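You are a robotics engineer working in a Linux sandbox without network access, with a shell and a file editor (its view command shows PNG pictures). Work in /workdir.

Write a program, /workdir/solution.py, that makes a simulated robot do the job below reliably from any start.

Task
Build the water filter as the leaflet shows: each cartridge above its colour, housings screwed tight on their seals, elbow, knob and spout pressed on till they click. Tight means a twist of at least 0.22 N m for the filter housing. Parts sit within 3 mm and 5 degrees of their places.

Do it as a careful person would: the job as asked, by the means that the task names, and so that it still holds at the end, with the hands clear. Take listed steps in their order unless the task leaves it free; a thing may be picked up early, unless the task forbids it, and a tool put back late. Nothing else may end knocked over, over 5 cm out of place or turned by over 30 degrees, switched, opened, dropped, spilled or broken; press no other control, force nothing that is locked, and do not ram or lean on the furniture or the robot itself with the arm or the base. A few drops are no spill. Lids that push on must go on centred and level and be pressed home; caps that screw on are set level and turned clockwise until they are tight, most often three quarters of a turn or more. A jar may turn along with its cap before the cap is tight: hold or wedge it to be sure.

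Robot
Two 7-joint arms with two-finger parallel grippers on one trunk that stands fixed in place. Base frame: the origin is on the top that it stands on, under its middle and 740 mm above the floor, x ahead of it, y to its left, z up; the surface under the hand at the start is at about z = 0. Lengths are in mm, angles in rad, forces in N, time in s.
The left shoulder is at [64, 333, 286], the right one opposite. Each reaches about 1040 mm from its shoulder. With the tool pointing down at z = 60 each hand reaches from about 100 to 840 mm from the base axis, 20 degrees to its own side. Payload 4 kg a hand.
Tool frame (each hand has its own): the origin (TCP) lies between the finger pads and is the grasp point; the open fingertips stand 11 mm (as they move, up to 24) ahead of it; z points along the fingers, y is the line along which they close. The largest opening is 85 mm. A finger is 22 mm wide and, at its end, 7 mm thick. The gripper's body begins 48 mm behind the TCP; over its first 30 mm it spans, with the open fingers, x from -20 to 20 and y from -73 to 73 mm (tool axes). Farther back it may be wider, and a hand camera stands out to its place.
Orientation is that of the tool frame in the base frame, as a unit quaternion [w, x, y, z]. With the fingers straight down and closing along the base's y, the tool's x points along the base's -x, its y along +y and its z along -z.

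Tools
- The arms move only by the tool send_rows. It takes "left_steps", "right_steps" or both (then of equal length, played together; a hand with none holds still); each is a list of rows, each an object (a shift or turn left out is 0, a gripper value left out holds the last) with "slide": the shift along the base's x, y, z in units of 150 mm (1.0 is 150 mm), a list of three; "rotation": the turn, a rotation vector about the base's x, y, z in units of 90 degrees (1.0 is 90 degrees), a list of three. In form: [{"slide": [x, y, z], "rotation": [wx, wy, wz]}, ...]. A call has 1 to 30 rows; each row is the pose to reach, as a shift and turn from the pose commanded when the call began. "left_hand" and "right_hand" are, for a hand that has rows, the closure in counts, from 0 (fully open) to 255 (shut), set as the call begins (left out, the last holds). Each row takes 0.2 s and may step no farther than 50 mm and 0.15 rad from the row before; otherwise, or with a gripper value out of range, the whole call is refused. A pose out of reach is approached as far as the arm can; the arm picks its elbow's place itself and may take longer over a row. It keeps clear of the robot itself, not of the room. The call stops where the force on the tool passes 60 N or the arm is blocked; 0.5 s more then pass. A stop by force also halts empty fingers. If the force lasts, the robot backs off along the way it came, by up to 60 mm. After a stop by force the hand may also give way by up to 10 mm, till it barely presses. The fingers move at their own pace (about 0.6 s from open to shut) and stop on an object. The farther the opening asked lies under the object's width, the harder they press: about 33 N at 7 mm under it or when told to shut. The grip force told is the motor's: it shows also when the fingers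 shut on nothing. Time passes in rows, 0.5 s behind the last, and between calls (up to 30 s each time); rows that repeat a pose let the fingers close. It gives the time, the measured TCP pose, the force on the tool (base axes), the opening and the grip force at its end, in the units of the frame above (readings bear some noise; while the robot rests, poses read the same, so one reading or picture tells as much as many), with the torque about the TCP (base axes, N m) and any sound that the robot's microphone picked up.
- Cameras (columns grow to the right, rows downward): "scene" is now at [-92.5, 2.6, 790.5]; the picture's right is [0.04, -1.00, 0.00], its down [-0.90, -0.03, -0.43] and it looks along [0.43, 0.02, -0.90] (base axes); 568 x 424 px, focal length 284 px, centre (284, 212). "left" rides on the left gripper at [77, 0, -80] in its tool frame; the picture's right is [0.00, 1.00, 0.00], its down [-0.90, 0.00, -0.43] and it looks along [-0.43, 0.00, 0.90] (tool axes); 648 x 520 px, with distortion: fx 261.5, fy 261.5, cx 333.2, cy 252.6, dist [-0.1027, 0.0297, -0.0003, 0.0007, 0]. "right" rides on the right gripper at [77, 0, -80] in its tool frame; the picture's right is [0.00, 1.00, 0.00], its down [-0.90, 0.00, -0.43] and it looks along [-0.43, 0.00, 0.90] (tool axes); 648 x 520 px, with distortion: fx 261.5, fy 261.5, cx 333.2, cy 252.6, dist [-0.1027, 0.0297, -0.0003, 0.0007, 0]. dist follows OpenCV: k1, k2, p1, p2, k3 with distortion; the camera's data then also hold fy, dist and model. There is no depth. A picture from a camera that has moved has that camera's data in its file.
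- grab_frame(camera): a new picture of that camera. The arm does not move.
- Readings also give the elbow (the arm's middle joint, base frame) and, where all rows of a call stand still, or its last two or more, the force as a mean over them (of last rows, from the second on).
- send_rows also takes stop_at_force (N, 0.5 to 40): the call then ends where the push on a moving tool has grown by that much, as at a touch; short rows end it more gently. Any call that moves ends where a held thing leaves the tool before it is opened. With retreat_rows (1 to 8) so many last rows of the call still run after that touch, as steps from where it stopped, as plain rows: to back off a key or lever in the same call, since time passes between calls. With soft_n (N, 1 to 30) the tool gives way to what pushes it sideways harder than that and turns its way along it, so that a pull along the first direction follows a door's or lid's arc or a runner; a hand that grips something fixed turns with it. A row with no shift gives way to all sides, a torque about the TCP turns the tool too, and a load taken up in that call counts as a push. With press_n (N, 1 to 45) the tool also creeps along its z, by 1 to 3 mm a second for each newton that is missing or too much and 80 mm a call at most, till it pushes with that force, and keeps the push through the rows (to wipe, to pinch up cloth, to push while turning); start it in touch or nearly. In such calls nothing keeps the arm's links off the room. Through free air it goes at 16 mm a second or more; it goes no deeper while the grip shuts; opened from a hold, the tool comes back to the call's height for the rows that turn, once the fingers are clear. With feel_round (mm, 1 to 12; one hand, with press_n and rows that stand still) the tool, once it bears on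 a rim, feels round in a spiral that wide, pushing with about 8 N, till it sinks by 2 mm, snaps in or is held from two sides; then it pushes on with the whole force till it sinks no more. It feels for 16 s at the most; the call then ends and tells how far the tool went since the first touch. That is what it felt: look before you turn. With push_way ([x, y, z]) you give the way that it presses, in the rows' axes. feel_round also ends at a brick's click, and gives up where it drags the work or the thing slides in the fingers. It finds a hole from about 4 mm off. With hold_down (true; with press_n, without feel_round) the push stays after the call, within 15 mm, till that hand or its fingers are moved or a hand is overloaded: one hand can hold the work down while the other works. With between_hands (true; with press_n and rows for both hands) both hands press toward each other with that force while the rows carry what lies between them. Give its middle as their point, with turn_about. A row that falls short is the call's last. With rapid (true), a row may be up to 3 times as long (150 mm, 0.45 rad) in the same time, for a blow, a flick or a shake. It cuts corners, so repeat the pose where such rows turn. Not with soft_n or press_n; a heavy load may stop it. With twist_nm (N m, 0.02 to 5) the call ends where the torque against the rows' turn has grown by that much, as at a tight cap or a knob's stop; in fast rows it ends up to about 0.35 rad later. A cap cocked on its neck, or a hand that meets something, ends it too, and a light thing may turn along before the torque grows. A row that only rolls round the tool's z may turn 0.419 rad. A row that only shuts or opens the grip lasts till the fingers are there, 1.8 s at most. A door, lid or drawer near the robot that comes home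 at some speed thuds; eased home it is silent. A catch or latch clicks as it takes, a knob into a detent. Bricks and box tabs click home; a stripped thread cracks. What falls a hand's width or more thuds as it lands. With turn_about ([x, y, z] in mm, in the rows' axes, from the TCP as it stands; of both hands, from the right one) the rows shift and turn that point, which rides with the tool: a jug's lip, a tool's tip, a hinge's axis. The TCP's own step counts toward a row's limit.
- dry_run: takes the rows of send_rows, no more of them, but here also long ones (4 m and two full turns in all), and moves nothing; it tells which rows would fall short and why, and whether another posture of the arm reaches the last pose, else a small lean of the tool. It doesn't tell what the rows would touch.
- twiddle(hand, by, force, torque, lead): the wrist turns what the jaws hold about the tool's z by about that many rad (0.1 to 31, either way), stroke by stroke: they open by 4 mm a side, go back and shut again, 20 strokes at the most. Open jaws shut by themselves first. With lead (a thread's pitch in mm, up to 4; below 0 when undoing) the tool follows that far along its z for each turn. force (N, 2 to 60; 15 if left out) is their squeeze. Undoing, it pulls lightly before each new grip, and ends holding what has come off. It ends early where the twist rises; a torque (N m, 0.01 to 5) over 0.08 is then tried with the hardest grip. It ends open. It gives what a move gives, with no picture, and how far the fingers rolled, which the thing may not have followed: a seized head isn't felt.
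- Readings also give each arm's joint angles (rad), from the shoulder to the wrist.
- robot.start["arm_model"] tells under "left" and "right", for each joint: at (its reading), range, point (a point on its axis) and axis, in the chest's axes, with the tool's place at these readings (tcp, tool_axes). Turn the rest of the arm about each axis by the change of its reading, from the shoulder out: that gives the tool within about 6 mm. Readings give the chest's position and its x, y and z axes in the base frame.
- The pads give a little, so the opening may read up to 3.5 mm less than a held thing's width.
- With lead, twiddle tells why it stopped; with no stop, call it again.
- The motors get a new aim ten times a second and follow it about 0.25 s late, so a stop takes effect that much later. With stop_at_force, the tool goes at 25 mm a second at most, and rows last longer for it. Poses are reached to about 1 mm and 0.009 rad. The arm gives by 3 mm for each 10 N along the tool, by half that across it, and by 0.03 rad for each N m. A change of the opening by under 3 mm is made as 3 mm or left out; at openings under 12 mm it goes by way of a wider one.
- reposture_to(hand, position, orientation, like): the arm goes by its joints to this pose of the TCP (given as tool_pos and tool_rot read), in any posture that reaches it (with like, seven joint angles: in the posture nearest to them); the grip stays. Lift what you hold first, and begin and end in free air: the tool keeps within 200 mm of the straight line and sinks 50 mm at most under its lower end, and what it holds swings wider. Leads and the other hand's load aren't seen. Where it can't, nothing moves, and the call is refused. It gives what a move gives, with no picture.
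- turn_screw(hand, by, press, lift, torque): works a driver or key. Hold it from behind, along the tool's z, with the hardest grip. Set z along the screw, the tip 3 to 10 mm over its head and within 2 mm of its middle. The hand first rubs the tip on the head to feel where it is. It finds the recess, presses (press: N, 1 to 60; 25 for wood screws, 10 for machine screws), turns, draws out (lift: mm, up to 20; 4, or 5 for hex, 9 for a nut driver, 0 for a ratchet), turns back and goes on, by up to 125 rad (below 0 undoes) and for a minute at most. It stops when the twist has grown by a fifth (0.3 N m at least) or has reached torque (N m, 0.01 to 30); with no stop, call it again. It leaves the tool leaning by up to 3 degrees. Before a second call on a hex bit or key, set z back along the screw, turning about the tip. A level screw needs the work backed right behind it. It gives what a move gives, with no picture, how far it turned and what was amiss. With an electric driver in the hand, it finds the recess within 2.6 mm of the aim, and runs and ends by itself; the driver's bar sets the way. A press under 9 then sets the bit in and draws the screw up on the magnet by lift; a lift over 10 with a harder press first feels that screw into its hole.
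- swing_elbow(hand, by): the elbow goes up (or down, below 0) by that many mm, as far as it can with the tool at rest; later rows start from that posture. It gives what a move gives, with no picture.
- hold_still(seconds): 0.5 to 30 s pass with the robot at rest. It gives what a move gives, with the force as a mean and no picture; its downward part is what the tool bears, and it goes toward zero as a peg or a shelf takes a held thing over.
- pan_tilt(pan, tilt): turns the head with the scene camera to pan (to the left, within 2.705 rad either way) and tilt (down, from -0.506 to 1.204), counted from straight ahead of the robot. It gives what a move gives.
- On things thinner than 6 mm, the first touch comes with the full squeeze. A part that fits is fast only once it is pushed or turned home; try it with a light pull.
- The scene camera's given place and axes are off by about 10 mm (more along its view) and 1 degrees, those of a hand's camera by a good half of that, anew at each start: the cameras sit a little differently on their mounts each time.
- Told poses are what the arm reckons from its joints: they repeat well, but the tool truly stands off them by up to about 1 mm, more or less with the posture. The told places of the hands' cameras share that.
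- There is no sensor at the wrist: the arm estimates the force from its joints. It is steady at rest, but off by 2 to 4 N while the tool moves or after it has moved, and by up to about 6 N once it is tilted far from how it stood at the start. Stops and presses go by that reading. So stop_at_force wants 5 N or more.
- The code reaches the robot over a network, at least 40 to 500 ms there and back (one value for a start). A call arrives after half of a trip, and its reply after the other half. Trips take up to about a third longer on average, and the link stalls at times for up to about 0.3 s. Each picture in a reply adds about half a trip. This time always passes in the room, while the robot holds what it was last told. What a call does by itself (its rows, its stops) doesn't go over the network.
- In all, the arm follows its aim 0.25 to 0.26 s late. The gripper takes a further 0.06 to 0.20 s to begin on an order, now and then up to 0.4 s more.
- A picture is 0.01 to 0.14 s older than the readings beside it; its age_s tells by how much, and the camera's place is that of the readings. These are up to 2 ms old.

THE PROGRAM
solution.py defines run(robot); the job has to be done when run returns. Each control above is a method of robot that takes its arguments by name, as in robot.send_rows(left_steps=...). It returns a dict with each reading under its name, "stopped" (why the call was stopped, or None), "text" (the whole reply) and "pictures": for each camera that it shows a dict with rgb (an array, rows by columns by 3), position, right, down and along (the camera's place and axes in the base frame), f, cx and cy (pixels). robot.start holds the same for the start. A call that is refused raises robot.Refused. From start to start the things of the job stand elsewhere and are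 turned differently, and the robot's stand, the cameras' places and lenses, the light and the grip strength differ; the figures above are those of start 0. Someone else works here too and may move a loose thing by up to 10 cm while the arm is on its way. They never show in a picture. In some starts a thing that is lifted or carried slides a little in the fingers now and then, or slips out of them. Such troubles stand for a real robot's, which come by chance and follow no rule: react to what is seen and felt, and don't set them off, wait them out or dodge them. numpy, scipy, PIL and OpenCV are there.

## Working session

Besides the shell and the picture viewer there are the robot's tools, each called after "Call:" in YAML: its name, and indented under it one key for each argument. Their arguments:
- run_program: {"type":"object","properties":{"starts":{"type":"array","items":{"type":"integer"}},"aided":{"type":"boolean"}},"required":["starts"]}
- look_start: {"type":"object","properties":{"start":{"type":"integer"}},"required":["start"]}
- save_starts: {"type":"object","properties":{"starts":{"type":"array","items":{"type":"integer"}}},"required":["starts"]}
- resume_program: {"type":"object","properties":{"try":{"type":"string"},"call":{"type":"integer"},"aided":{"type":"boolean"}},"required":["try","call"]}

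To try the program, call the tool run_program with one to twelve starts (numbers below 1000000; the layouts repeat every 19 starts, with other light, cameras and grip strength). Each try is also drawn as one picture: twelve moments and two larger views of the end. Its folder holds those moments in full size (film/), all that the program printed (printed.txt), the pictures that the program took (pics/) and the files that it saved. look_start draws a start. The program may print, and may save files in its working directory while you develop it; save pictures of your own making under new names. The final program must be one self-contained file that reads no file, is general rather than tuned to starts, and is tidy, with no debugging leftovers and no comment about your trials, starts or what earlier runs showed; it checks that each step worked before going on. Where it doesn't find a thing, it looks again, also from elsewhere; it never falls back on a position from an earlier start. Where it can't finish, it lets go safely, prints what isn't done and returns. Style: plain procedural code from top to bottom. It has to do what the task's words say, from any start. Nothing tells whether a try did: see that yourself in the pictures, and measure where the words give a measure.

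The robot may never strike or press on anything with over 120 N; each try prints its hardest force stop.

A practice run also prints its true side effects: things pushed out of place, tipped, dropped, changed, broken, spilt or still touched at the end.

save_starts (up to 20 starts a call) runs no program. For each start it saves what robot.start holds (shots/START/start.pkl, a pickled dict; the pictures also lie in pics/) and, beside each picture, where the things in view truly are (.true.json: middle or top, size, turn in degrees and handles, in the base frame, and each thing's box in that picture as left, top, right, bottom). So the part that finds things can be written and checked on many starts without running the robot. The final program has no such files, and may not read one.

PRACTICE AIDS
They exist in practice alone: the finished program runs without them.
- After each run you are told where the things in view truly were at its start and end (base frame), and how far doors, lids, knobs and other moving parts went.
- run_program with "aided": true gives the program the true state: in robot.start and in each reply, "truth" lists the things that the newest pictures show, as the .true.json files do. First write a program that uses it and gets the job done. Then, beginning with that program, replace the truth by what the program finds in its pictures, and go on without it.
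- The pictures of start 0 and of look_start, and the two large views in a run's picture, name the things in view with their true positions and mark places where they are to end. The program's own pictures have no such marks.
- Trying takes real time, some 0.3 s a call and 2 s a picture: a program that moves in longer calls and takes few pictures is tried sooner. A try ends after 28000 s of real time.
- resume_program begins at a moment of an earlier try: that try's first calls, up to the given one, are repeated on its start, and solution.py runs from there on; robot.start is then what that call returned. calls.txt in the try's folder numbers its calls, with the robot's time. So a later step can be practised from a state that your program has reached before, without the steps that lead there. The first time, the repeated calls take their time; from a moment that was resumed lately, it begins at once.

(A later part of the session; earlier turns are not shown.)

```bash
cd /workdir/dev; cat src/30_pictures.py src/32_fit.py
```

```text
# ---------------------------------------------------------------- pictures

MOUNT = shift(77, 0, -80) @ turn("y", -25.45) @ turn("z", 90)  # a hand camera's nominal place in the tool's frame
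COARSE = 3  # pixels to a cell of the picture of the robot itself


def ramp(values, low, high):
    return np.clip((values - low) / (high - low), 0, 1)


def robot_balls():
    """Spheres that fill the whole robot as it stands now."""
    balls = []
    for hand in HANDS:
        tool, points, axes = forward(hand, joints_of(hand))
        centres, radii = arm_balls(points, axes)
        own = np.vstack([hand_balls(width_of(hand)), [(0, y, -55, 13) for y in (-18, -9, 0, 9, 18)]])
        own = own[np.linalg.norm(own[:, :3] - MOUNT[:3, 3], axis=1) > own[:, 3] + 30]
        balls += [np.c_[centres[0], radii + 8], [[*points[0, 1], 75]],
                  np.c_[place(tool_pose(hand), own[:, :3]), np.maximum(own[:, 3], 2) + 1]]
    balls.append([(60, y, z, 52) for y in (330, -330) for z in range(35, 330, 35)])
    balls.append([(0, 0, 35, 52), (0, 0, 70, 50), (52, 0, 98, 30)] + [(15 - z / 4, 0, z, 34) for z in range(100, 700, 35)])
    return np.vstack(balls)


def make_view(camera, picture):
    """A picture with its camera, and its colours as they differ from the mat's."""
    told = shift(*picture["position"])
    told[:3, :3] = Rotation.from_matrix(np.array([picture["right"], picture["down"], picture["along"]]).T).as_matrix()
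    tool = tool_pose(camera) if camera in HANDS else None
    if camera in HANDS:
        told[:3, 3] = tool[:3, 3] + told[:3, :3] @ MOUNT[:3, :3].T @ MOUNT[:3, 3]
    logs = np.log(cv2.GaussianBlur(picture["rgb"].astype(np.float32), (0, 0), 0.8) + 6)
    light, red, blue = logs[..., 1], logs[..., 0] - logs[..., 1], logs[..., 2] - logs[..., 1]
    green = np.where(light > 4, -np.maximum(red, blue), -1)
    mat = green > np.percentile(green, 93) - 0.06
    S.tints[camera].append([np.median(red[mat]), np.median(blue[mat])])
    tint = np.median(S.tints[camera], 0)
    colour = np.dstack([light - np.median(light[mat]), red - tint[0], blue - tint[1]]).astype(np.float32)
    held = [(thing, tool_pose(hand) @ thing.in_hand) for hand, thing in S.held.items() if thing]
    return SimpleNamespace(camera=camera, told=told, colour=colour, rgb=picture["rgb"], robot=robot_balls(), shade=None, held=held,
                           tool=tool,  #dev
                           focus=np.array([picture["f"], picture.get("fy", picture["f"])]),
                           centre=np.array([picture["cx"], picture["cy"]]), dist=np.array(picture.get("dist", np.zeros(5))))


def look(camera):
    return make_view(camera, S.robot.grab_frame(camera=camera)["pictures"][camera])


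def eye(view):
    """The camera's pose, corrected for how it sits on its mount."""
    return view.told @ twist(S.mounts[view.camera])


def pixels(view, local):
    """Where points given in the camera's frame lie in the picture."""
    depth = np.maximum(local[..., 2], 1e-3)
    x, y = np.clip(local[..., 0] / depth, -3, 3), np.clip(local[..., 1] / depth, -3, 3)
    k1, k2, p1, p2, k3 = (float(k) for k in view.dist)
    r = x * x + y * y
    scale = 1 + r * (k1 + r * (k2 + r * k3))
    bent = [x * scale + 2 * p1 * x * y + p2 * (r + 2 * x * x), y * scale + p1 * (r + 2 * y * y) + 2 * p2 * x * y]
    return np.stack([v * float(f) + float(c) for v, f, c in zip(bent, view.focus, view.centre)], -1)


def sample(image, spots, outside=cv2.BORDER_REPLICATE):
    flat = spots.reshape(len(spots), -1, 2).astype(np.float32)
    return cv2.remap(image, flat, None, cv2.INTER_LINEAR, borderMode=outside).reshape(spots.shape[:-1] + image.shape[2:])


def shade(view):
    """For each cell of the picture, how far the camera sees before the robot is in the way."""
    if view.shade is None:
        rows, columns = np.mgrid[:view.rgb.shape[0]:COARSE, :view.rgb.shape[1]:COARSE]
        lens = np.array([[view.focus[0], 0, view.centre[0]], [0, view.focus[1], view.centre[1]], [0, 0, 1]])
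        flat = cv2.undistortPoints(np.dstack([columns, rows]).reshape(-1, 1, 2).astype(float), lens, view.dist)[:, 0]
        rays = unit(np.c_[flat, np.ones(len(flat))]).astype(np.float32)
        reach = np.full(len(rays), 5000, np.float32)
        for centre, radius in zip(place(inverse(eye(view)), view.robot[:, :3]), view.robot[:, 3]):
            limit = centre @ centre - radius ** 2
            if limit > 0 and centre[2] > -radius:
                along = rays @ centre.astype(np.float32)
                hit = np.flatnonzero(along > np.sqrt(limit))
                reach[hit] = np.minimum(reach[hit], along[hit] - np.sqrt(np.maximum(along[hit] ** 2 - limit, 0)))
        view.shade = cv2.erode(reach.reshape(rows.shape), np.ones((3, 3)))
    return view.shade


def sight(view, points):
    """Where points lie in the picture, and whether the camera sees them past the robot."""
    local = place(inverse(eye(view)).astype(points.dtype), points)
    spots = pixels(view, local)
    reach = cv2.remap(shade(view), (spots / COARSE).reshape(len(spots), -1, 2).astype(np.float32), None, cv2.INTER_NEAREST)
    inside = ((spots > 3) & (spots < np.array(view.rgb.shape[1::-1]) - 4)).all(-1) & (local[..., 2] > 10)
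    return spots, inside & (reach.reshape(inside.shape) ** 2 > (local * local).sum(-1))


# ---------------------------------------------------------------- fitting shapes to edges

CONTRAST = np.array([[1 / 3, 1 / 3, 1 / 3], [1.3, -1.3, 0], [0, -1.3, 1.3]], np.float32)
# Edges of one open finger in the tool's frame; the other finger's are their mirror images.
FINGER_EDGES = np.array([[(9.3, 42.8, 8.8), (9.3, 49.1, 8.9)], [(-7.5, 42.8, 10.7), (9.6, 42.9, 10.5)],
                         [(-11.9, 43, -25.1), (-11.7, 43.05, 9.7)], [(10.2, 49.2, 8.9), (10.3, 49.7, 2.7)],
                         [(6.2, 56.55, -9.9), (6, 56.75, -23)], [(8.15, 60.6, -33.05), (8.45, 65.4, -35.1)],
                         [(15.7, 19.1, -61.75), (16.15, 29.2, -50.1)], [(10.35, 9, -49.4), (9.85, 18.5, -49.15)],
                         [(12.1, 72.5, -45), (13.15, 74.4, -61.1)]])


def outline(view, piece, pose):
    """Points along the outline of a convex piece, and the outline's direction at each."""
    points = place(pose, piece.points)
    local = place(inverse(eye(view)), points[:, :3])
    points, local = points[local[:, 2] > 10], local[local[:, 2] > 10]
    if len(points) < 3:
        return points[:0], points[:0]
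    flat = local[:, :2] / local[:, 2:] * view.focus
    first = cv2.convexHull(flat.astype(np.float32), returnPoints=False)[:, 0]
    second = np.roll(first, -1)
    lengths = np.linalg.norm(flat[second] - flat[first], axis=1) + 1e-9
    ends = np.cumsum(lengths)
    count = int(np.clip(ends[-1] / 3, 4, 400))
    along = (np.arange(count) + 0.5) * ends[-1] / count
    k = np.searchsorted(ends, along)
    a, b, share = first[k], second[k], 1 - (ends[k] - along) / lengths[k]
    share = share * local[a, 2] / (share * local[a, 2] + (1 - share) * local[b, 2])
    tangents = unit(points[b] - points[a])
    keep = np.abs(tangents @ (pose @ piece.pose)[:3, 2]) >= (0.9 if piece.link else 0)
    return (points[a] + (points[b] - points[a]) * share[:, None])[keep], tangents[keep]


def covered(view, points, owners, kind, pose, skip):
    """Which points on a thing are hidden from the camera by its other pieces or by other things."""
    hidden = np.zeros(len(points), bool)
    rays = unit(eye(view)[:3, 3] - points)
    others = [(other.kind, at) for other, at in [(other, other.pose) for other in S.things] + view.held
              if other is not skip and at is not None]
    for number, (other, at) in enumerate([(kind, pose)] + others):
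        for index, piece in enumerate(SHAPES[other]):
            middle, size = (at @ piece.pose)[:3, 3], np.linalg.norm(piece.half)
            nearest = ((middle - points) * rays).sum(1)
            test = (np.linalg.norm(points + rays * np.maximum(nearest, 0)[:, None] - middle, axis=1) < size + 1) & ~hidden
            test &= (owners != index) | (number > 0)
            if test.any():
                steps = np.maximum(nearest[test, None] + np.linspace(-size, size, 16 if size < 60 else 90), 2)
                depth = depth_field(piece, at, points[test, None] + rays[test, None] * steps[..., None])
                hidden[test] = depth.min(1) < (0.3 if number else -0.2)
    return hidden


def search_edges(view, points, tangents, reach):
    """For points on expected edges: how far off the picture's edges lie, how strong they are, and the change
    of that distance as the points move."""
    to_camera = inverse(eye(view))
    spots, *moved = (pixels(view, place(to_camera, points + 0.01 * step)) for step in (0, tangents, *np.eye(3)))
    along = unit(moved[0] - spots)
    normals = np.c_[along[:, 1], -along[:, 0]]
    slopes = np.stack([((other - spots) * normals).sum(1) / 0.01 for other in moved[1:]], 1)
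    steps = np.arange(-reach - 1.5, reach + 1.6, 0.5)
    image = view.rgb.astype(np.float32)
    profile = sum(sample(image, (spots + k * along)[:, None] + steps[:, None] * normals[:, None]) for k in (-1, 0, 1)) / 3
    rise, steps = np.linalg.norm((profile[:, 4:] - profile[:, :-4]) @ CONTRAST.T, axis=2), steps[2:-2]
    peaks = (rise[:, 1:-1] >= rise[:, :-2]) & (rise[:, 1:-1] > rise[:, 2:])
    k = np.argmax(peaks * np.sqrt(rise[:, 1:-1]) * np.exp(-0.5 * (steps[1:-1] / reach) ** 2), 1) + 1
    a, b, c = (rise[np.arange(len(k)), k + d] for d in (-1, 0, 1))
    offsets = steps[k] + 0.25 * np.clip((a - c) / np.minimum(a - 2 * b + c, -1e-6), -2, 2)
    return SimpleNamespace(points=points, spots=spots, normals=normals, slopes=slopes, offsets=offsets,
                           weights=ramp(b, 7, 20) * peaks.any(1))


def edges_of(view, thing, pose, reach):
    """The picture's edges near those parts of a thing's outline that the camera should see, or None."""
    lines = [outline(view, piece, pose) for piece in SHAPES[thing.kind] + RIMS.get(thing.kind, [])]
    points, tangents = (np.vstack(v) for v in zip(*lines))
    owners = np.repeat(np.arange(len(lines)), [len(line[0]) for line in lines])
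    seen = sight(view, points)[1] if len(points) else np.zeros(0, bool)
    if seen.any():
        seen[seen] = ~covered(view, points[seen], owners[seen], thing.kind, pose, thing)
    return search_edges(view, points[seen], tangents[seen], reach) if seen.sum() > 3 else None


def motion_slopes(edges, frame):
    """The change of the edges' distances with a twist of the thing in this frame."""
    slopes, points = edges.slopes @ frame[:3, :3], place(inverse(frame), edges.points)
    return np.c_[slopes, np.cross(points, slopes) / 100]


def robust_step(slopes, offsets, weights, now, spread, tolerance):
    """The step that best explains the offsets, with outliers played down and with the unknowns held near zero."""
    step, stiffness = np.zeros(len(now)), 1 / np.square(spread)
    for _ in range(4):
        trust = weights / (1 + ((offsets - slopes @ step) / tolerance) ** 2) ** 2
        step = np.linalg.solve(slopes.T @ (slopes * trust[:, None]) + np.diag(stiffness),
                               slopes.T @ (offsets * trust) - stiffness * now)
    return step


def middle_of(kind, pose):
    points = place(pose, np.vstack([piece.points for piece in SHAPES[kind]]))
    return (points.min(0) + points.max(0)) / 2


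def distance_between(thing, other):
    if thing.pose is None or other.pose is None:
        return np.inf
    return np.linalg.norm(middle_of(thing.kind, thing.pose) - middle_of(other.kind, other.pose))


def fit(views, thing, pose, spread, reaches=(5, 4, 3, 2, 2), frame=None):
    """Moves a thing from this pose, as freely as the spread allows, onto its edges in the views.

    Gives the new pose and the share of its outline that lies on edges.
    """
    frame = shift(*middle_of(thing.kind, pose)) if frame is None else frame
    change, share = np.zeros(6), 0.0
    for reach in reaches:
        now = frame @ twist(change) @ inverse(frame) @ pose
        found = [edges for edges in (edges_of(view, thing, now, reach) for view in views) if edges]
        if not found:
            break
        slopes = np.vstack([motion_slopes(edges, frame @ shift(*change[:3])) for edges in found])
        offsets, weights = (np.concatenate(v) for v in zip(*[(edges.offsets, edges.weights) for edges in found]))
        step = robust_step(slopes, offsets, weights, change, spread, 0.4 + reach / 2)
        change = change + step
        share = (weights * (np.abs(offsets - slopes @ step) < 1.2)).sum() / max(len(weights), 15)
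    return frame @ twist(change) @ inverse(frame) @ pose, share


def best_slide(views, thing, pose, across, along):
    """The pose slid over the table, by up to so much across and along its y, to where its outline meets the most edges."""
    grid = np.stack(np.meshgrid(np.arange(-across, across + 0.1, 0.75), np.arange(-along, along + 0.1, 0.75), 0), -1)
    slides = place(turn("z", heading(pose[:3, 1]) - 90), grid.reshape(-1, 3)).astype(np.float32)
    score = -0.01 * np.linalg.norm(slides, axis=1)
    for view in views:
        edges, image = edges_of(view, thing, pose, 1), view.rgb.astype(np.float32)
        if edges:
            spots = pixels(view, place(inverse(eye(view)), edges.points[::2] + slides[:, None]))
            rise = sample(image, spots + edges.normals[::2]) - sample(image, spots - edges.normals[::2])
            score += np.sqrt(np.minimum(np.linalg.norm(rise @ CONTRAST.T, axis=2), 60)).sum(1)
    return shift(*slides[np.argmax(score)]) @ pose


def finger_edges(view):
    """Points along the open fingers' edges as the camera's mount is told to be, and the edges' directions."""
    lines = np.vstack([FINGER_EDGES, FINGER_EDGES[:, ::-1] * [1, -1, 1]])
    shares = [(line, k) for line in lines for k in np.arange(0.7, np.linalg.norm(line[1] - line[0]), 1.4)]
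    tangents = np.array([unit(line[1] - line[0]) for line, _ in shares])
    points = np.array([line[0] for line, _ in shares]) + tangents * np.array([[k] for _, k in shares])
    tool = view.told @ inverse(MOUNT)
    return place(tool, points), tangents @ tool[:3, :3].T


def find_fingers(views):
    """A first guess of how a hand's camera sits on its mount, from where its pictures show the open fingers."""
    view = views[0]
    light = np.mean([np.clip(other.colour[..., 0], -1.5, -0.3) for other in views], 0)
    light = cv2.GaussianBlur(light.astype(np.float32), (0, 0), 2)
    points, tangents = (v[::2] for v in finger_edges(view))
    normals = search_edges(view, points, tangents, 1).normals
    steps = np.arange(-21, 21.1, 1.5)
    shifts = np.stack(np.meshgrid(steps[4:-4], steps[4:-4], steps), -1).reshape(-1, 3)
    spots = pixels(view, place(inverse(view.told), points) - shifts[:, None])
    score = ((sample(light, spots + 3 * normals) - sample(light, spots - 3 * normals)) * (spots[..., 1] < len(light) - 3)).sum(1)
    S.mounts[view.camera] = np.r_[shifts[np.argmax(score)], 0, 0, 0]


def calibrate(views, things, reaches):
    """Fits the cameras' mounts, and the places of things that stand flat on the table, to all views at once."""
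    cameras = list(S.mounts)
    spread = np.r_[np.tile([8, 8, 8, 1.5, 1.5, 1.5], len(cameras)), np.tile([50, 50, 0.001, 0.001, 0.001, 30], len(things))]
    for reach in reaches:
        slopes, offsets, weights = [], [], []
        for view in views:
            found = [(len(cameras) + k, edges_of(view, thing, thing.pose, reach)) for k, thing in enumerate(things)]
            if view.camera in HANDS:
                points, tangents = finger_edges(view)
                found.append((None, search_edges(view, points, tangents, reach)))
                found[-1][1].weights *= 0.3 * (found[-1][1].spots[:, 1] < len(view.rgb) - 5)
            for k, edges in found:
                if edges:
                    rows = np.zeros((len(edges.offsets), len(cameras) + len(things), 6))
                    rows[:, cameras.index(view.camera)] = -motion_slopes(edges, eye(view))
                    if k:
                        rows[:, k] = motion_slopes(edges, things[k - len(cameras)].pose)
                    slopes.append(rows.reshape(len(rows), -1))
                    offsets.append(edges.offsets)
                    weights.append(edges.weights)
        now = np.r_[np.ravel([S.mounts[camera] for camera in cameras]), np.zeros(6 * len(things))]
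        steps = robust_step(np.vstack(slopes), np.concatenate(offsets), np.concatenate(weights), now, spread, 0.4 + reach / 2)
        steps = steps.reshape(-1, 6)
        for camera, step in zip(cameras, steps):
            S.mounts[camera] = S.mounts[camera] + step
        for thing, step in zip(things, steps[len(cameras):]):
            thing.pose = thing.pose @ twist(step)
    for view in views:
        view.shade = None
```

```bash
cd /workdir/dev; cat src/34_find.py src/36_survey.py
```

```text
# ---------------------------------------------------------------- finding things

PAINTS = ("pale blue", "blue", "red", "orange", "white", "black", "grey")
LEVELS = (3, 8, 13, 19, 28, 44, 60, 77)  # heights at which the views are laid over each other
CELL = 2.0
LYING = {"cartridge": (40, 16.5, 0), "housing": (46, 26.3, 1.7), "knob": (11.5, 13.2, 0),  # middle, its height, pitch
         "elbow": (21, 8.8, 0), "spout": (60, 9.6, 4.2)}


def lying(kind, side=1):
    """How a part lies on the table, with its middle over the origin and its top end towards x."""
    middle, height, pitch = LYING[kind]
    return shift(z=height) @ turn("y", 90 + pitch) @ turn("z", 90 * side) @ shift(z=-middle)


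def resting_poses(kind):
    """The ways in which a thing may rest, each with the turns about the vertical that look different."""
    all_round = range(0, 360, 10)
    if kind in ("base", "board"):
        return [(np.eye(4), range(-45, 46, 3))]
    if kind == "seal":
        return [(shift(z=z), [0]) for z in (0, RAIL_TOP)]
    if kind in ("elbow", "spout"):
        rests = [lying(kind, side) for side in (1, -1)]
        if kind == "spout":  # its hook may rest on something
            rests += [shift(z=3) @ turn("y", -4) @ turn("x", roll * side) @ lying(kind, side) for side in (1, -1) for roll in (0, 10)]
        return [(rest, range(0, 360, 6)) for rest in rests]
    return [(np.eye(4), [0]), (lying(kind), all_round)]


def paint_maps(view):
    """For each pixel, how surely it shows something other than the mat, and how well it matches each paint."""
    light, red, blue = np.moveaxis(view.colour, 2, 0)
    solid = np.maximum(ramp(np.hypot(red, blue), 0.05, 0.13), ramp(-light, 0.9, 1.2))
    bluish, deep = ramp(blue - red, 0.15, 0.28), ramp(blue - red, 0.42, 0.65)
    warm, pink = ramp(red - blue, 0.3, 0.45), ramp(blue, -0.12, -0.03) * ramp(red, 0.35, 0.45)
    grey = ramp(red + blue, 0.08, 0.2) * (1 - bluish) * (1 - warm)
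    return np.dstack([solid, bluish * (1 - deep), deep, warm * pink, warm * (1 - pink), grey * ramp(light, -0.45, -0.2),
                      grey * ramp(-light, 0.3, 0.6), grey * ramp(light, -0.8, -0.5)])


def lay_over(views, low, high, cell, levels):
    """Adds up the views' paint maps on level grids, the nearer views counting more. Gives the sums and the weights."""
    x, y = np.meshgrid(np.arange(low[0], high[0], cell), np.arange(low[1], high[1], cell), indexing="ij")
    sums = np.zeros((len(levels), *x.shape, 1 + len(PAINTS)), np.float32)
    weights = np.zeros(sums.shape[:-1], np.float32)
    for view in views:
        maps = paint_maps(view)
        for k, z in enumerate(levels):
            points = np.dstack([x, y, np.full(x.shape, z)]).astype(np.float32)
            spots, seen = sight(view, points)
            weight = seen * np.minimum(400 ** 2 / np.square(points - eye(view)[:3, 3].astype(np.float32)).sum(-1), 1.5)
            sums[k] += sample(maps, spots) * weight[..., None]
            weights[k] += weight
    return sums, weights


def paint_slices(views, low, high):
    """For each level, cell and paint, how well the views agree that something of that paint is there."""
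    sums, weights = lay_over(views, low, high, CELL, LEVELS)
    means = sums / (weights[..., None] + 0.01)
    paints = ramp(means[..., :1], 0.45, 0.9) * ramp(means[..., 1:], 0.1, 0.7)
    dull = (means[0, ..., 0] > 0.6) & (means[0, ..., 1 + PAINTS.index("orange")] < 0.5)
    wide = cv2.morphologyEx(cv2.medianBlur(dull.astype(np.uint8), 7), cv2.MORPH_OPEN, np.ones((71, 71), np.uint8))  # leaflets, walls
    return SimpleNamespace(low=np.array(low), paints=paints, free=np.array([wide == 0] * len(LEVELS)))


def claim(slices, thing):
    """Marks the cells that a thing fills, so that no other thing is sought there."""
    k, i, j = np.nonzero(slices.free & (slices.paints.max(-1) > 0.05))
    points = np.c_[slices.low + CELL * np.c_[i, j], np.take(LEVELS, k)]
    gap = np.full(len(points), FAR)
    gap_to_pieces(SHAPES[thing.kind], thing.pose, points, np.zeros(len(points)), gap)
    slices.free[k, i, j] = gap > 1.5


def stencils(thing, rest):
    """For each paint of a thing, some points (x, y, level) inside what has that paint, the deepest first, and round it."""
    corners = place(rest, np.vstack([piece.points for piece in SHAPES[thing.kind]]))
    x, y = (np.arange(low - 12, high + 12, 1.5) for low, high in zip(corners.min(0)[:2], corners.max(0)[:2]))
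    cells = np.stack(np.meshgrid(x, y, np.arange(len(LEVELS))), -1).reshape(-1, 3)
    levels = cells[:, 2].astype(int)
    points = np.c_[cells[:, :2], np.take(LEVELS, levels)]
    depths = np.array([depth_field(piece, rest, points) for piece in SHAPES[thing.kind]])
    if thing.kind == "spout":  # chrome mirrors the mat, but for a streak along its top
        depths = np.array([depth_field(piece, shift(z=2) @ rest, points) for piece in SHAPES[thing.kind]])
        depths[1] += 5 * (depths[1] < 0.5)
    found = []
    for paint in thing.paints:
        depth = depths[np.resize(thing.paints, len(depths)) == paint].min(0)
        areas = np.bincount(levels, depth < 0.5)
        useful = areas[levels] >= 0.3 * areas.max()
        inside, around = (S.dice.permutation(np.flatnonzero(useful & test))[:100] for test in (depth < 0.5, (depth > 4) & (depth < 12)))
        found.append((paint, cells[inside[np.argsort(depth[inside])]], cells[around]))
    return found


def guesses(slices, thing, count=3):
    """The poses at which a thing best matches the slices, with their scores."""
    _, rows, columns = slices.free.shape
    images = {paint: np.array([slices.paints[..., PAINTS.index(paint)]] * 2) for paint in thing.paints}
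    for image in images.values():
        image[0] *= slices.free
    found = []
    for rest, turns in resting_poses(thing.kind):
        parts = stencils(thing, rest)
        paint, (anchor, *_), _ = parts[0]
        starts = S.dice.permutation(np.argwhere(images[paint][0, int(anchor[2])] > 0.3))[:2500]
        poses = [turn("z", angle) @ shift(*-anchor[:2]) for angle in turns]
        scores = np.zeros((len(poses), len(starts)))
        for score, pose in zip(scores, poses):
            for paint, *stencil in parts:
                for image, points, weight in zip(images[paint], stencil, (1, -0.8)):
                    steps = np.rint(place(pose, points) / [CELL, CELL, 1]).astype(int) @ [columns, 1, rows * columns]
                    score += image.take((starts @ [columns, 1])[:, None] + steps, mode="clip").mean(1) * weight / len(parts)
        for _ in range(min(count, len(starts))):
            a, b = np.unravel_index(np.argmax(scores), scores.shape)
            found.append((scores[a, b], shift(*(slices.low + CELL * starts[b])) @ poses[a] @ rest))
            scores[:, np.linalg.norm(starts - starts[b], axis=1) < 25 / CELL] = -1
    return sorted(found, key=lambda pair: -pair[0])


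def best_views(views, point, count):
    """The nearest views that see this point."""
    seeing = [view for view in views if sight(view, point[None])[1][0]]
    return sorted(seeing, key=lambda view: np.linalg.norm(eye(view)[:3, 3] - point))[:count]


def play_of(thing, pose, slack):
    """How freely a resting thing may be fitted: it slides and turns, and a lying one may also rest askew."""
    askew = abs(pose[2, 2]) < 0.7 and thing.kind in ("elbow", "spout")
    return [slack, slack, 0.3, *[1.5] * 2, 4 * slack] if askew else [slack, slack, 0.01, 0.01, 0.01, 4 * slack]


def confirm(thing, views, slack=3):
    """Fits a thing where it is thought to rest, and tells whether the views show it there."""
    play, slid = play_of(thing, thing.pose, slack), best_slide(views, thing, thing.pose, 3 + 3 * slack, 3 + 3 * slack)
    pose, share = fit(views, thing, thing.pose, play, (8, 6, 4, 3, 2, 2))
    if np.linalg.norm(middle_of(thing.kind, slid) - middle_of(thing.kind, pose)) > 1.2:
        other, more = fit(views, thing, slid, play, (4, 3, 2, 2))
        pose, share = (other, more) if more > share + 0.04 else (pose, share)
    note("confirm", thing, pose, share)  #dev
    if share > 0.45:
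        thing.pose = pose
        for part in S.things:
            if part.seat is not None:
                part.pose = S.base.pose @ part.seat
    return share > 0.45


def identify(thing, views, slices):
    """Looks for a thing in the views, and sets its pose if it is there."""
    options, best = guesses(slices, thing), 0
    for score, pose in options[:6]:
        if score > max(0.45, options[0][0] - 0.2):
            pose, share = fit(best_views(views, middle_of(thing.kind, pose), 5), thing, pose, play_of(thing, pose, 4))
            note(f"  guess {score:.2f}", thing, pose, share)  #dev
            if share > 0.52 and score + share > best:
                thing.pose, best = pose, score + share
    if best:
        claim(slices, thing)


def identify_missing(things, views, low, high):
    slices = paint_slices(views, low, high)
    for thing in S.things:
        if thing.pose is not None:
            claim(slices, thing)
    for thing in things:
        if thing.pose is None:
            identify(thing, views, slices)


def seems_gone(thing, view):
    """Whether the view shows bare mat where the thing should be."""
    spots, seen = sight(view, place(thing.pose, balls_of(thing.kind)[:, :3]))
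    near = np.linalg.norm(thing.pose[:3, 3] - eye(view)[:3, 3]) < 400
    return near and seen.mean() > 0.6 and sample(paint_maps(view)[..., 0], spots[None, seen]).mean() < 0.3


# ---------------------------------------------------------------- looking round

LEAN = 25.0  # how far the leaflets lean back
EVERYWHERE = (-100, -800), (900, 900)


def fence_in(wall, ahead):
    """Until the table has been seen from near: keeps the arms off the walls, high over the table, and short of
    the leaflets, which stand behind a base that is this far ahead."""
    S.wall = wall
    S.furniture = [block((ahead + 380, -900, 0), (1200, 900, 1200)), block((-100, -900, 0), (900, 900, 140)),
                   block((0, -900, 0), (400, 900, 330), shift(ahead + 80) @ turn("y", LEAN))]


def mat_edge(views):
    """How far the mat reaches to the left, where the wall stands."""
    sums, weights = lay_over(views, (100, 0), (600, 1000), 4, [0])
    mat = ndimage.binary_opening(sums[0, ..., 0] < 0.3 * weights[0], np.ones((9, 9)))
    return 4.0 * np.flatnonzero(mat.any(0)).max(initial=100)


def map_clutter(views, cell=6.0):
    """Maps the room taken by everything but the known things, as distances from it."""
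    levels = np.arange(3, 200, 18.0)
    sums, weights = lay_over(views, *EVERYWHERE, cell, levels)
    solid = (sums[..., 0] >= 0.6 * weights) & (weights - sums[..., 0] < 1)
    edge = mat_edge(views)
    solid[:, :, int((edge - EVERYWHERE[0][1]) / cell) - 2:] = False
    k, i, j = np.nonzero(solid)
    gap, points = np.full(len(k), FAR), np.c_[EVERYWHERE[0] + cell * np.c_[i, j], levels[k]]
    for thing in S.things:
        if thing.pose is not None:
            gap_to_pieces(SHAPES[thing.kind], thing.pose, points, np.zeros(len(k)), gap)
    solid[k, i, j] = gap > np.where(k == 0, 14, 0)
    heights = (levels[0] + 18 * (np.cumprod(solid, 0).sum(0) - 0.5)) * ndimage.binary_opening(solid[0], np.ones((2, 2)))
    tall = (heights > 70) & (heights < levels[-1])
    heights = np.maximum(heights, ndimage.maximum_filter(np.minimum(1.5 * heights * tall, 200) * (weights[0] > 0.5), 5))

    slope = np.tan(np.radians(LEAN))
    sheets = ndimage.maximum_filter1d(solid & (weights > 0), 2, axis=1, origin=-1)
    sheets[:, :int((S.base_place[0] - EVERYWHERE[0][0]) / cell)] = False
    sheets = np.all([ndimage.shift(sheet, (-round(z * slope / cell), 0), order=0, cval=1) for sheet, z in zip(sheets, levels)], 0)
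    behind = np.maximum.accumulate(ndimage.binary_opening(sheets, np.ones((1, 8))), 0)
    behind = ndimage.minimum_filter1d(ndimage.maximum_filter1d(behind, 15, axis=1), 13, axis=1)
    heights = np.where(ndimage.maximum_filter(behind, (7, 5)), np.minimum(heights, 8), heights)
    heights = np.where(behind, (np.cumsum(behind, 0) - 0.5) * cell / slope, heights)

    field = ndimage.distance_transform_edt((np.arange(75) + 0.5) * cell > heights[..., None], cell) - cell / 2
    S.clutter = SimpleNamespace(origin=np.r_[EVERYWHERE[0], cell / 2], cell=cell, field=field.astype(np.float32))
    S.dev_heights = heights  #dev
    S.wall, S.furniture = edge + 22, S.furniture[:1]


def camera_over(point, distance, lean, angle):
    """The tool pose that puts the hand's camera at that distance from a point, back along the fingers' line."""
    return shift(*point) @ turn("z", angle) @ turn("y", 180 - lean) @ shift(-MOUNT[0, 3], 0, -MOUNT[2, 3] - distance)


def look_from(hands, poses, costs):
    """A list with the view from the best of the tool poses, by the first hand that gets there; else an empty one."""
    for hand in hands:
        try:
            if not S.held[hand] and go_to_one_of(hand, poses, costs):
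                return [look(hand)]
        except Setback as why:
            print("Could not get a view:", why)
    return []


def look_down(hands, x, y, height, facing=None):
    ways = [(lean, angle) for lean in (0, 20) for angle in range(0, 360, 30)]
    costs = [0.1 * lean + (0 if facing is None else 2 - 2 * np.cos(np.radians(angle - facing)) + 2 * abs(np.sin(np.radians(angle))))
             for lean, angle in ways]
    return look_from(hands, [camera_over((x, y, 0), height, *way) for way in ways], costs)


def hands_for(y):
    """The hands in the order in which they are asked to look at something."""
    return HANDS if y > 0.5 * S.base_place[1] else HANDS[::-1]


def scan_table(offset=0):
    """Views of all the places where parts may lie."""
    x, y = S.base_place
    views = []
    for hands, lanes in ((HANDS[::-1], [-330, -110]), (HANDS, [110, 300])):
        for ahead, facing in ((130 - offset, 0), ((200 + x) / 2 - offset, 180), (x + 70, 0)):
            for lane in lanes:
                views += look_down(hands, ahead, y + lane - offset, 390, facing)
            lanes.reverse()
    return views


def table_limits():
    return (-80, S.base_place[1] - 520), (S.base_place[0] + 300, S.wall)


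def find_base_from_head():
    """Raises the arms out of the way, and finds roughly where the base stands."""
    reach = max(forward("left", joints_of("left"))[1][0, :, 1].max() + 60, tool_pose("left")[1, 3] + 85)
    fence_in(max(reach, 455), 280)
    for hand in HANDS:
        park(hand)
    views = []
    for pans in ((0.55, -0.1), (0.9, 0.25, -0.5)):
        for pan in pans:
            call("pan_tilt", pan=pan, tilt=1.15)
            views.append(look("scene"))
        found = guesses(paint_slices(views, (0, -400), (700, 800)), S.base)
        note(f"head {found[0][0]:.2f} {found[1][0]:.2f} {mat_edge(views)}", S.base, found[0][1], 0)  #dev
        if found and found[0][0] > 0.55:
            S.base_place = found[0][1][:2, 3]
            fence_in(mat_edge(views), S.base_place[0])
            return
    raise Setback("the filter base is not in view")


def survey():
    """Learns how the hand cameras sit, where all things are and what else stands about."""
    views = []
    for offset in (0, 55, 110):
        views += scan_table(offset)
        if S.base.pose is None or S.board.pose is None:
            for hand in {view.camera for view in views}:
                find_fingers([view for view in views if view.camera == hand])
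            calibrate(views, [], (5, 3, 2))
            for thing in (S.base, S.board):
                thing.pose = next((pose for score, pose in guesses(paint_slices(views, *table_limits()), thing) if score > 0.6), None)
            if S.base.pose is None or S.board.pose is None:
                continue
            for along, reaches in ((60, (5, 4, 3)), (6, (3, 2, 2))):
                for thing in (S.base, S.board):
                    thing.pose = best_slide(best_views(views, thing.pose[:3, 3], 4), thing, thing.pose, 6, along)
                calibrate(views, [S.base, S.board], reaches)
        identify_missing(S.things, views, *table_limits())
        if all(thing.pose is not None for thing in S.things):
            break
    if S.base.pose is None or S.board.pose is None:
        raise Setback("the filter base or the seal board was not found")
    map_clutter(views)
    for thing in S.things:  #dev
        note("found", thing, thing.pose, 0)  #dev
    note(f"mounts {S.mounts} wall {S.wall}")  #dev


def search(thing):
    """Finds a lost thing again: first round its last place, then all over the table."""
    views = []
    for wide in (False, True):
        if wide:
            views += scan_table(S.dice.uniform(0, 100))
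        elif thing.last_seen is not None:
            x, y = thing.last_seen
            for dx, dy in ((50, 0), (-60, 100), (-60, -100)):
                views += look_down(hands_for(y), x + dx, y + dy, 340)
        for other in S.things:
            if other.pose is not None and other.seat is None:
                near = best_views(views, middle_of(other.kind, other.pose), 3)
                if len(near) > 1 and not confirm(other, near) and any(seems_gone(other, view) for view in near):
                    lose(other)
        lost = [other for other in S.things if other.pose is None and other not in S.held.values()]
        identify_missing(lost, views, *table_limits())
        if thing.pose is not None:
            return
    raise Setback(f"the {thing.name} was not found")


def lose(thing):
    thing.pose, thing.last_seen = None, thing.pose[:2, 3]


def read_bars():
    """The colours of the bars on the base's front, for each neck."""
    across, up = np.meshgrid(np.arange(-20, 21, 2.0), (9, 10, 11))
    points = np.array([place(S.base.pose, np.c_[np.full(up.size, -44.3), y + across.ravel(), up.ravel()]) for y in NECKS])
    ways = list(product((0, 30, -30, 55, -55), (40, 30, 22), range(0, 360, 90)))
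    costs = [abs(side) / 20 + (40 - lean) / 5 + (angle % 180) / 45 for side, lean, angle in ways]
    for y, distance in ((0, 280), (40, 220), (-40, 220), (0, 330)):
        poses = [S.base.pose @ shift(-45, y, 15) @ turn("z", side) @ turn("y", -lean) @ camera_over((0, 0, 0), distance, 0, angle)
                 for side, lean, angle in ways]
        for view in look_from(HANDS, poses, costs):
            spots, seen = sight(view, points)
            seen &= ~covered(view, points.reshape(-1, 3), np.zeros(seen.size), "base", S.base.pose, S.base).reshape(seen.shape)
            light, red, blue = np.median(sample(view.colour, spots), 1).T
            warmth, orange = red - blue, int(np.argmax(red - blue))
            black, white = sorted(set(range(3)) - {orange}, key=lambda k: light[k])
            note(f"bars {light} {warmth} {seen.mean(1)}")  #dev
            if seen.mean(1).min() > 0.7 and warmth[orange] > warmth[white] + 0.15 and light[white] > light[black] + 0.25:
                return [{white: "white", black: "black", orange: "orange"}[k] for k in range(3)]
    raise Setback("the colour bars could not be read")
```

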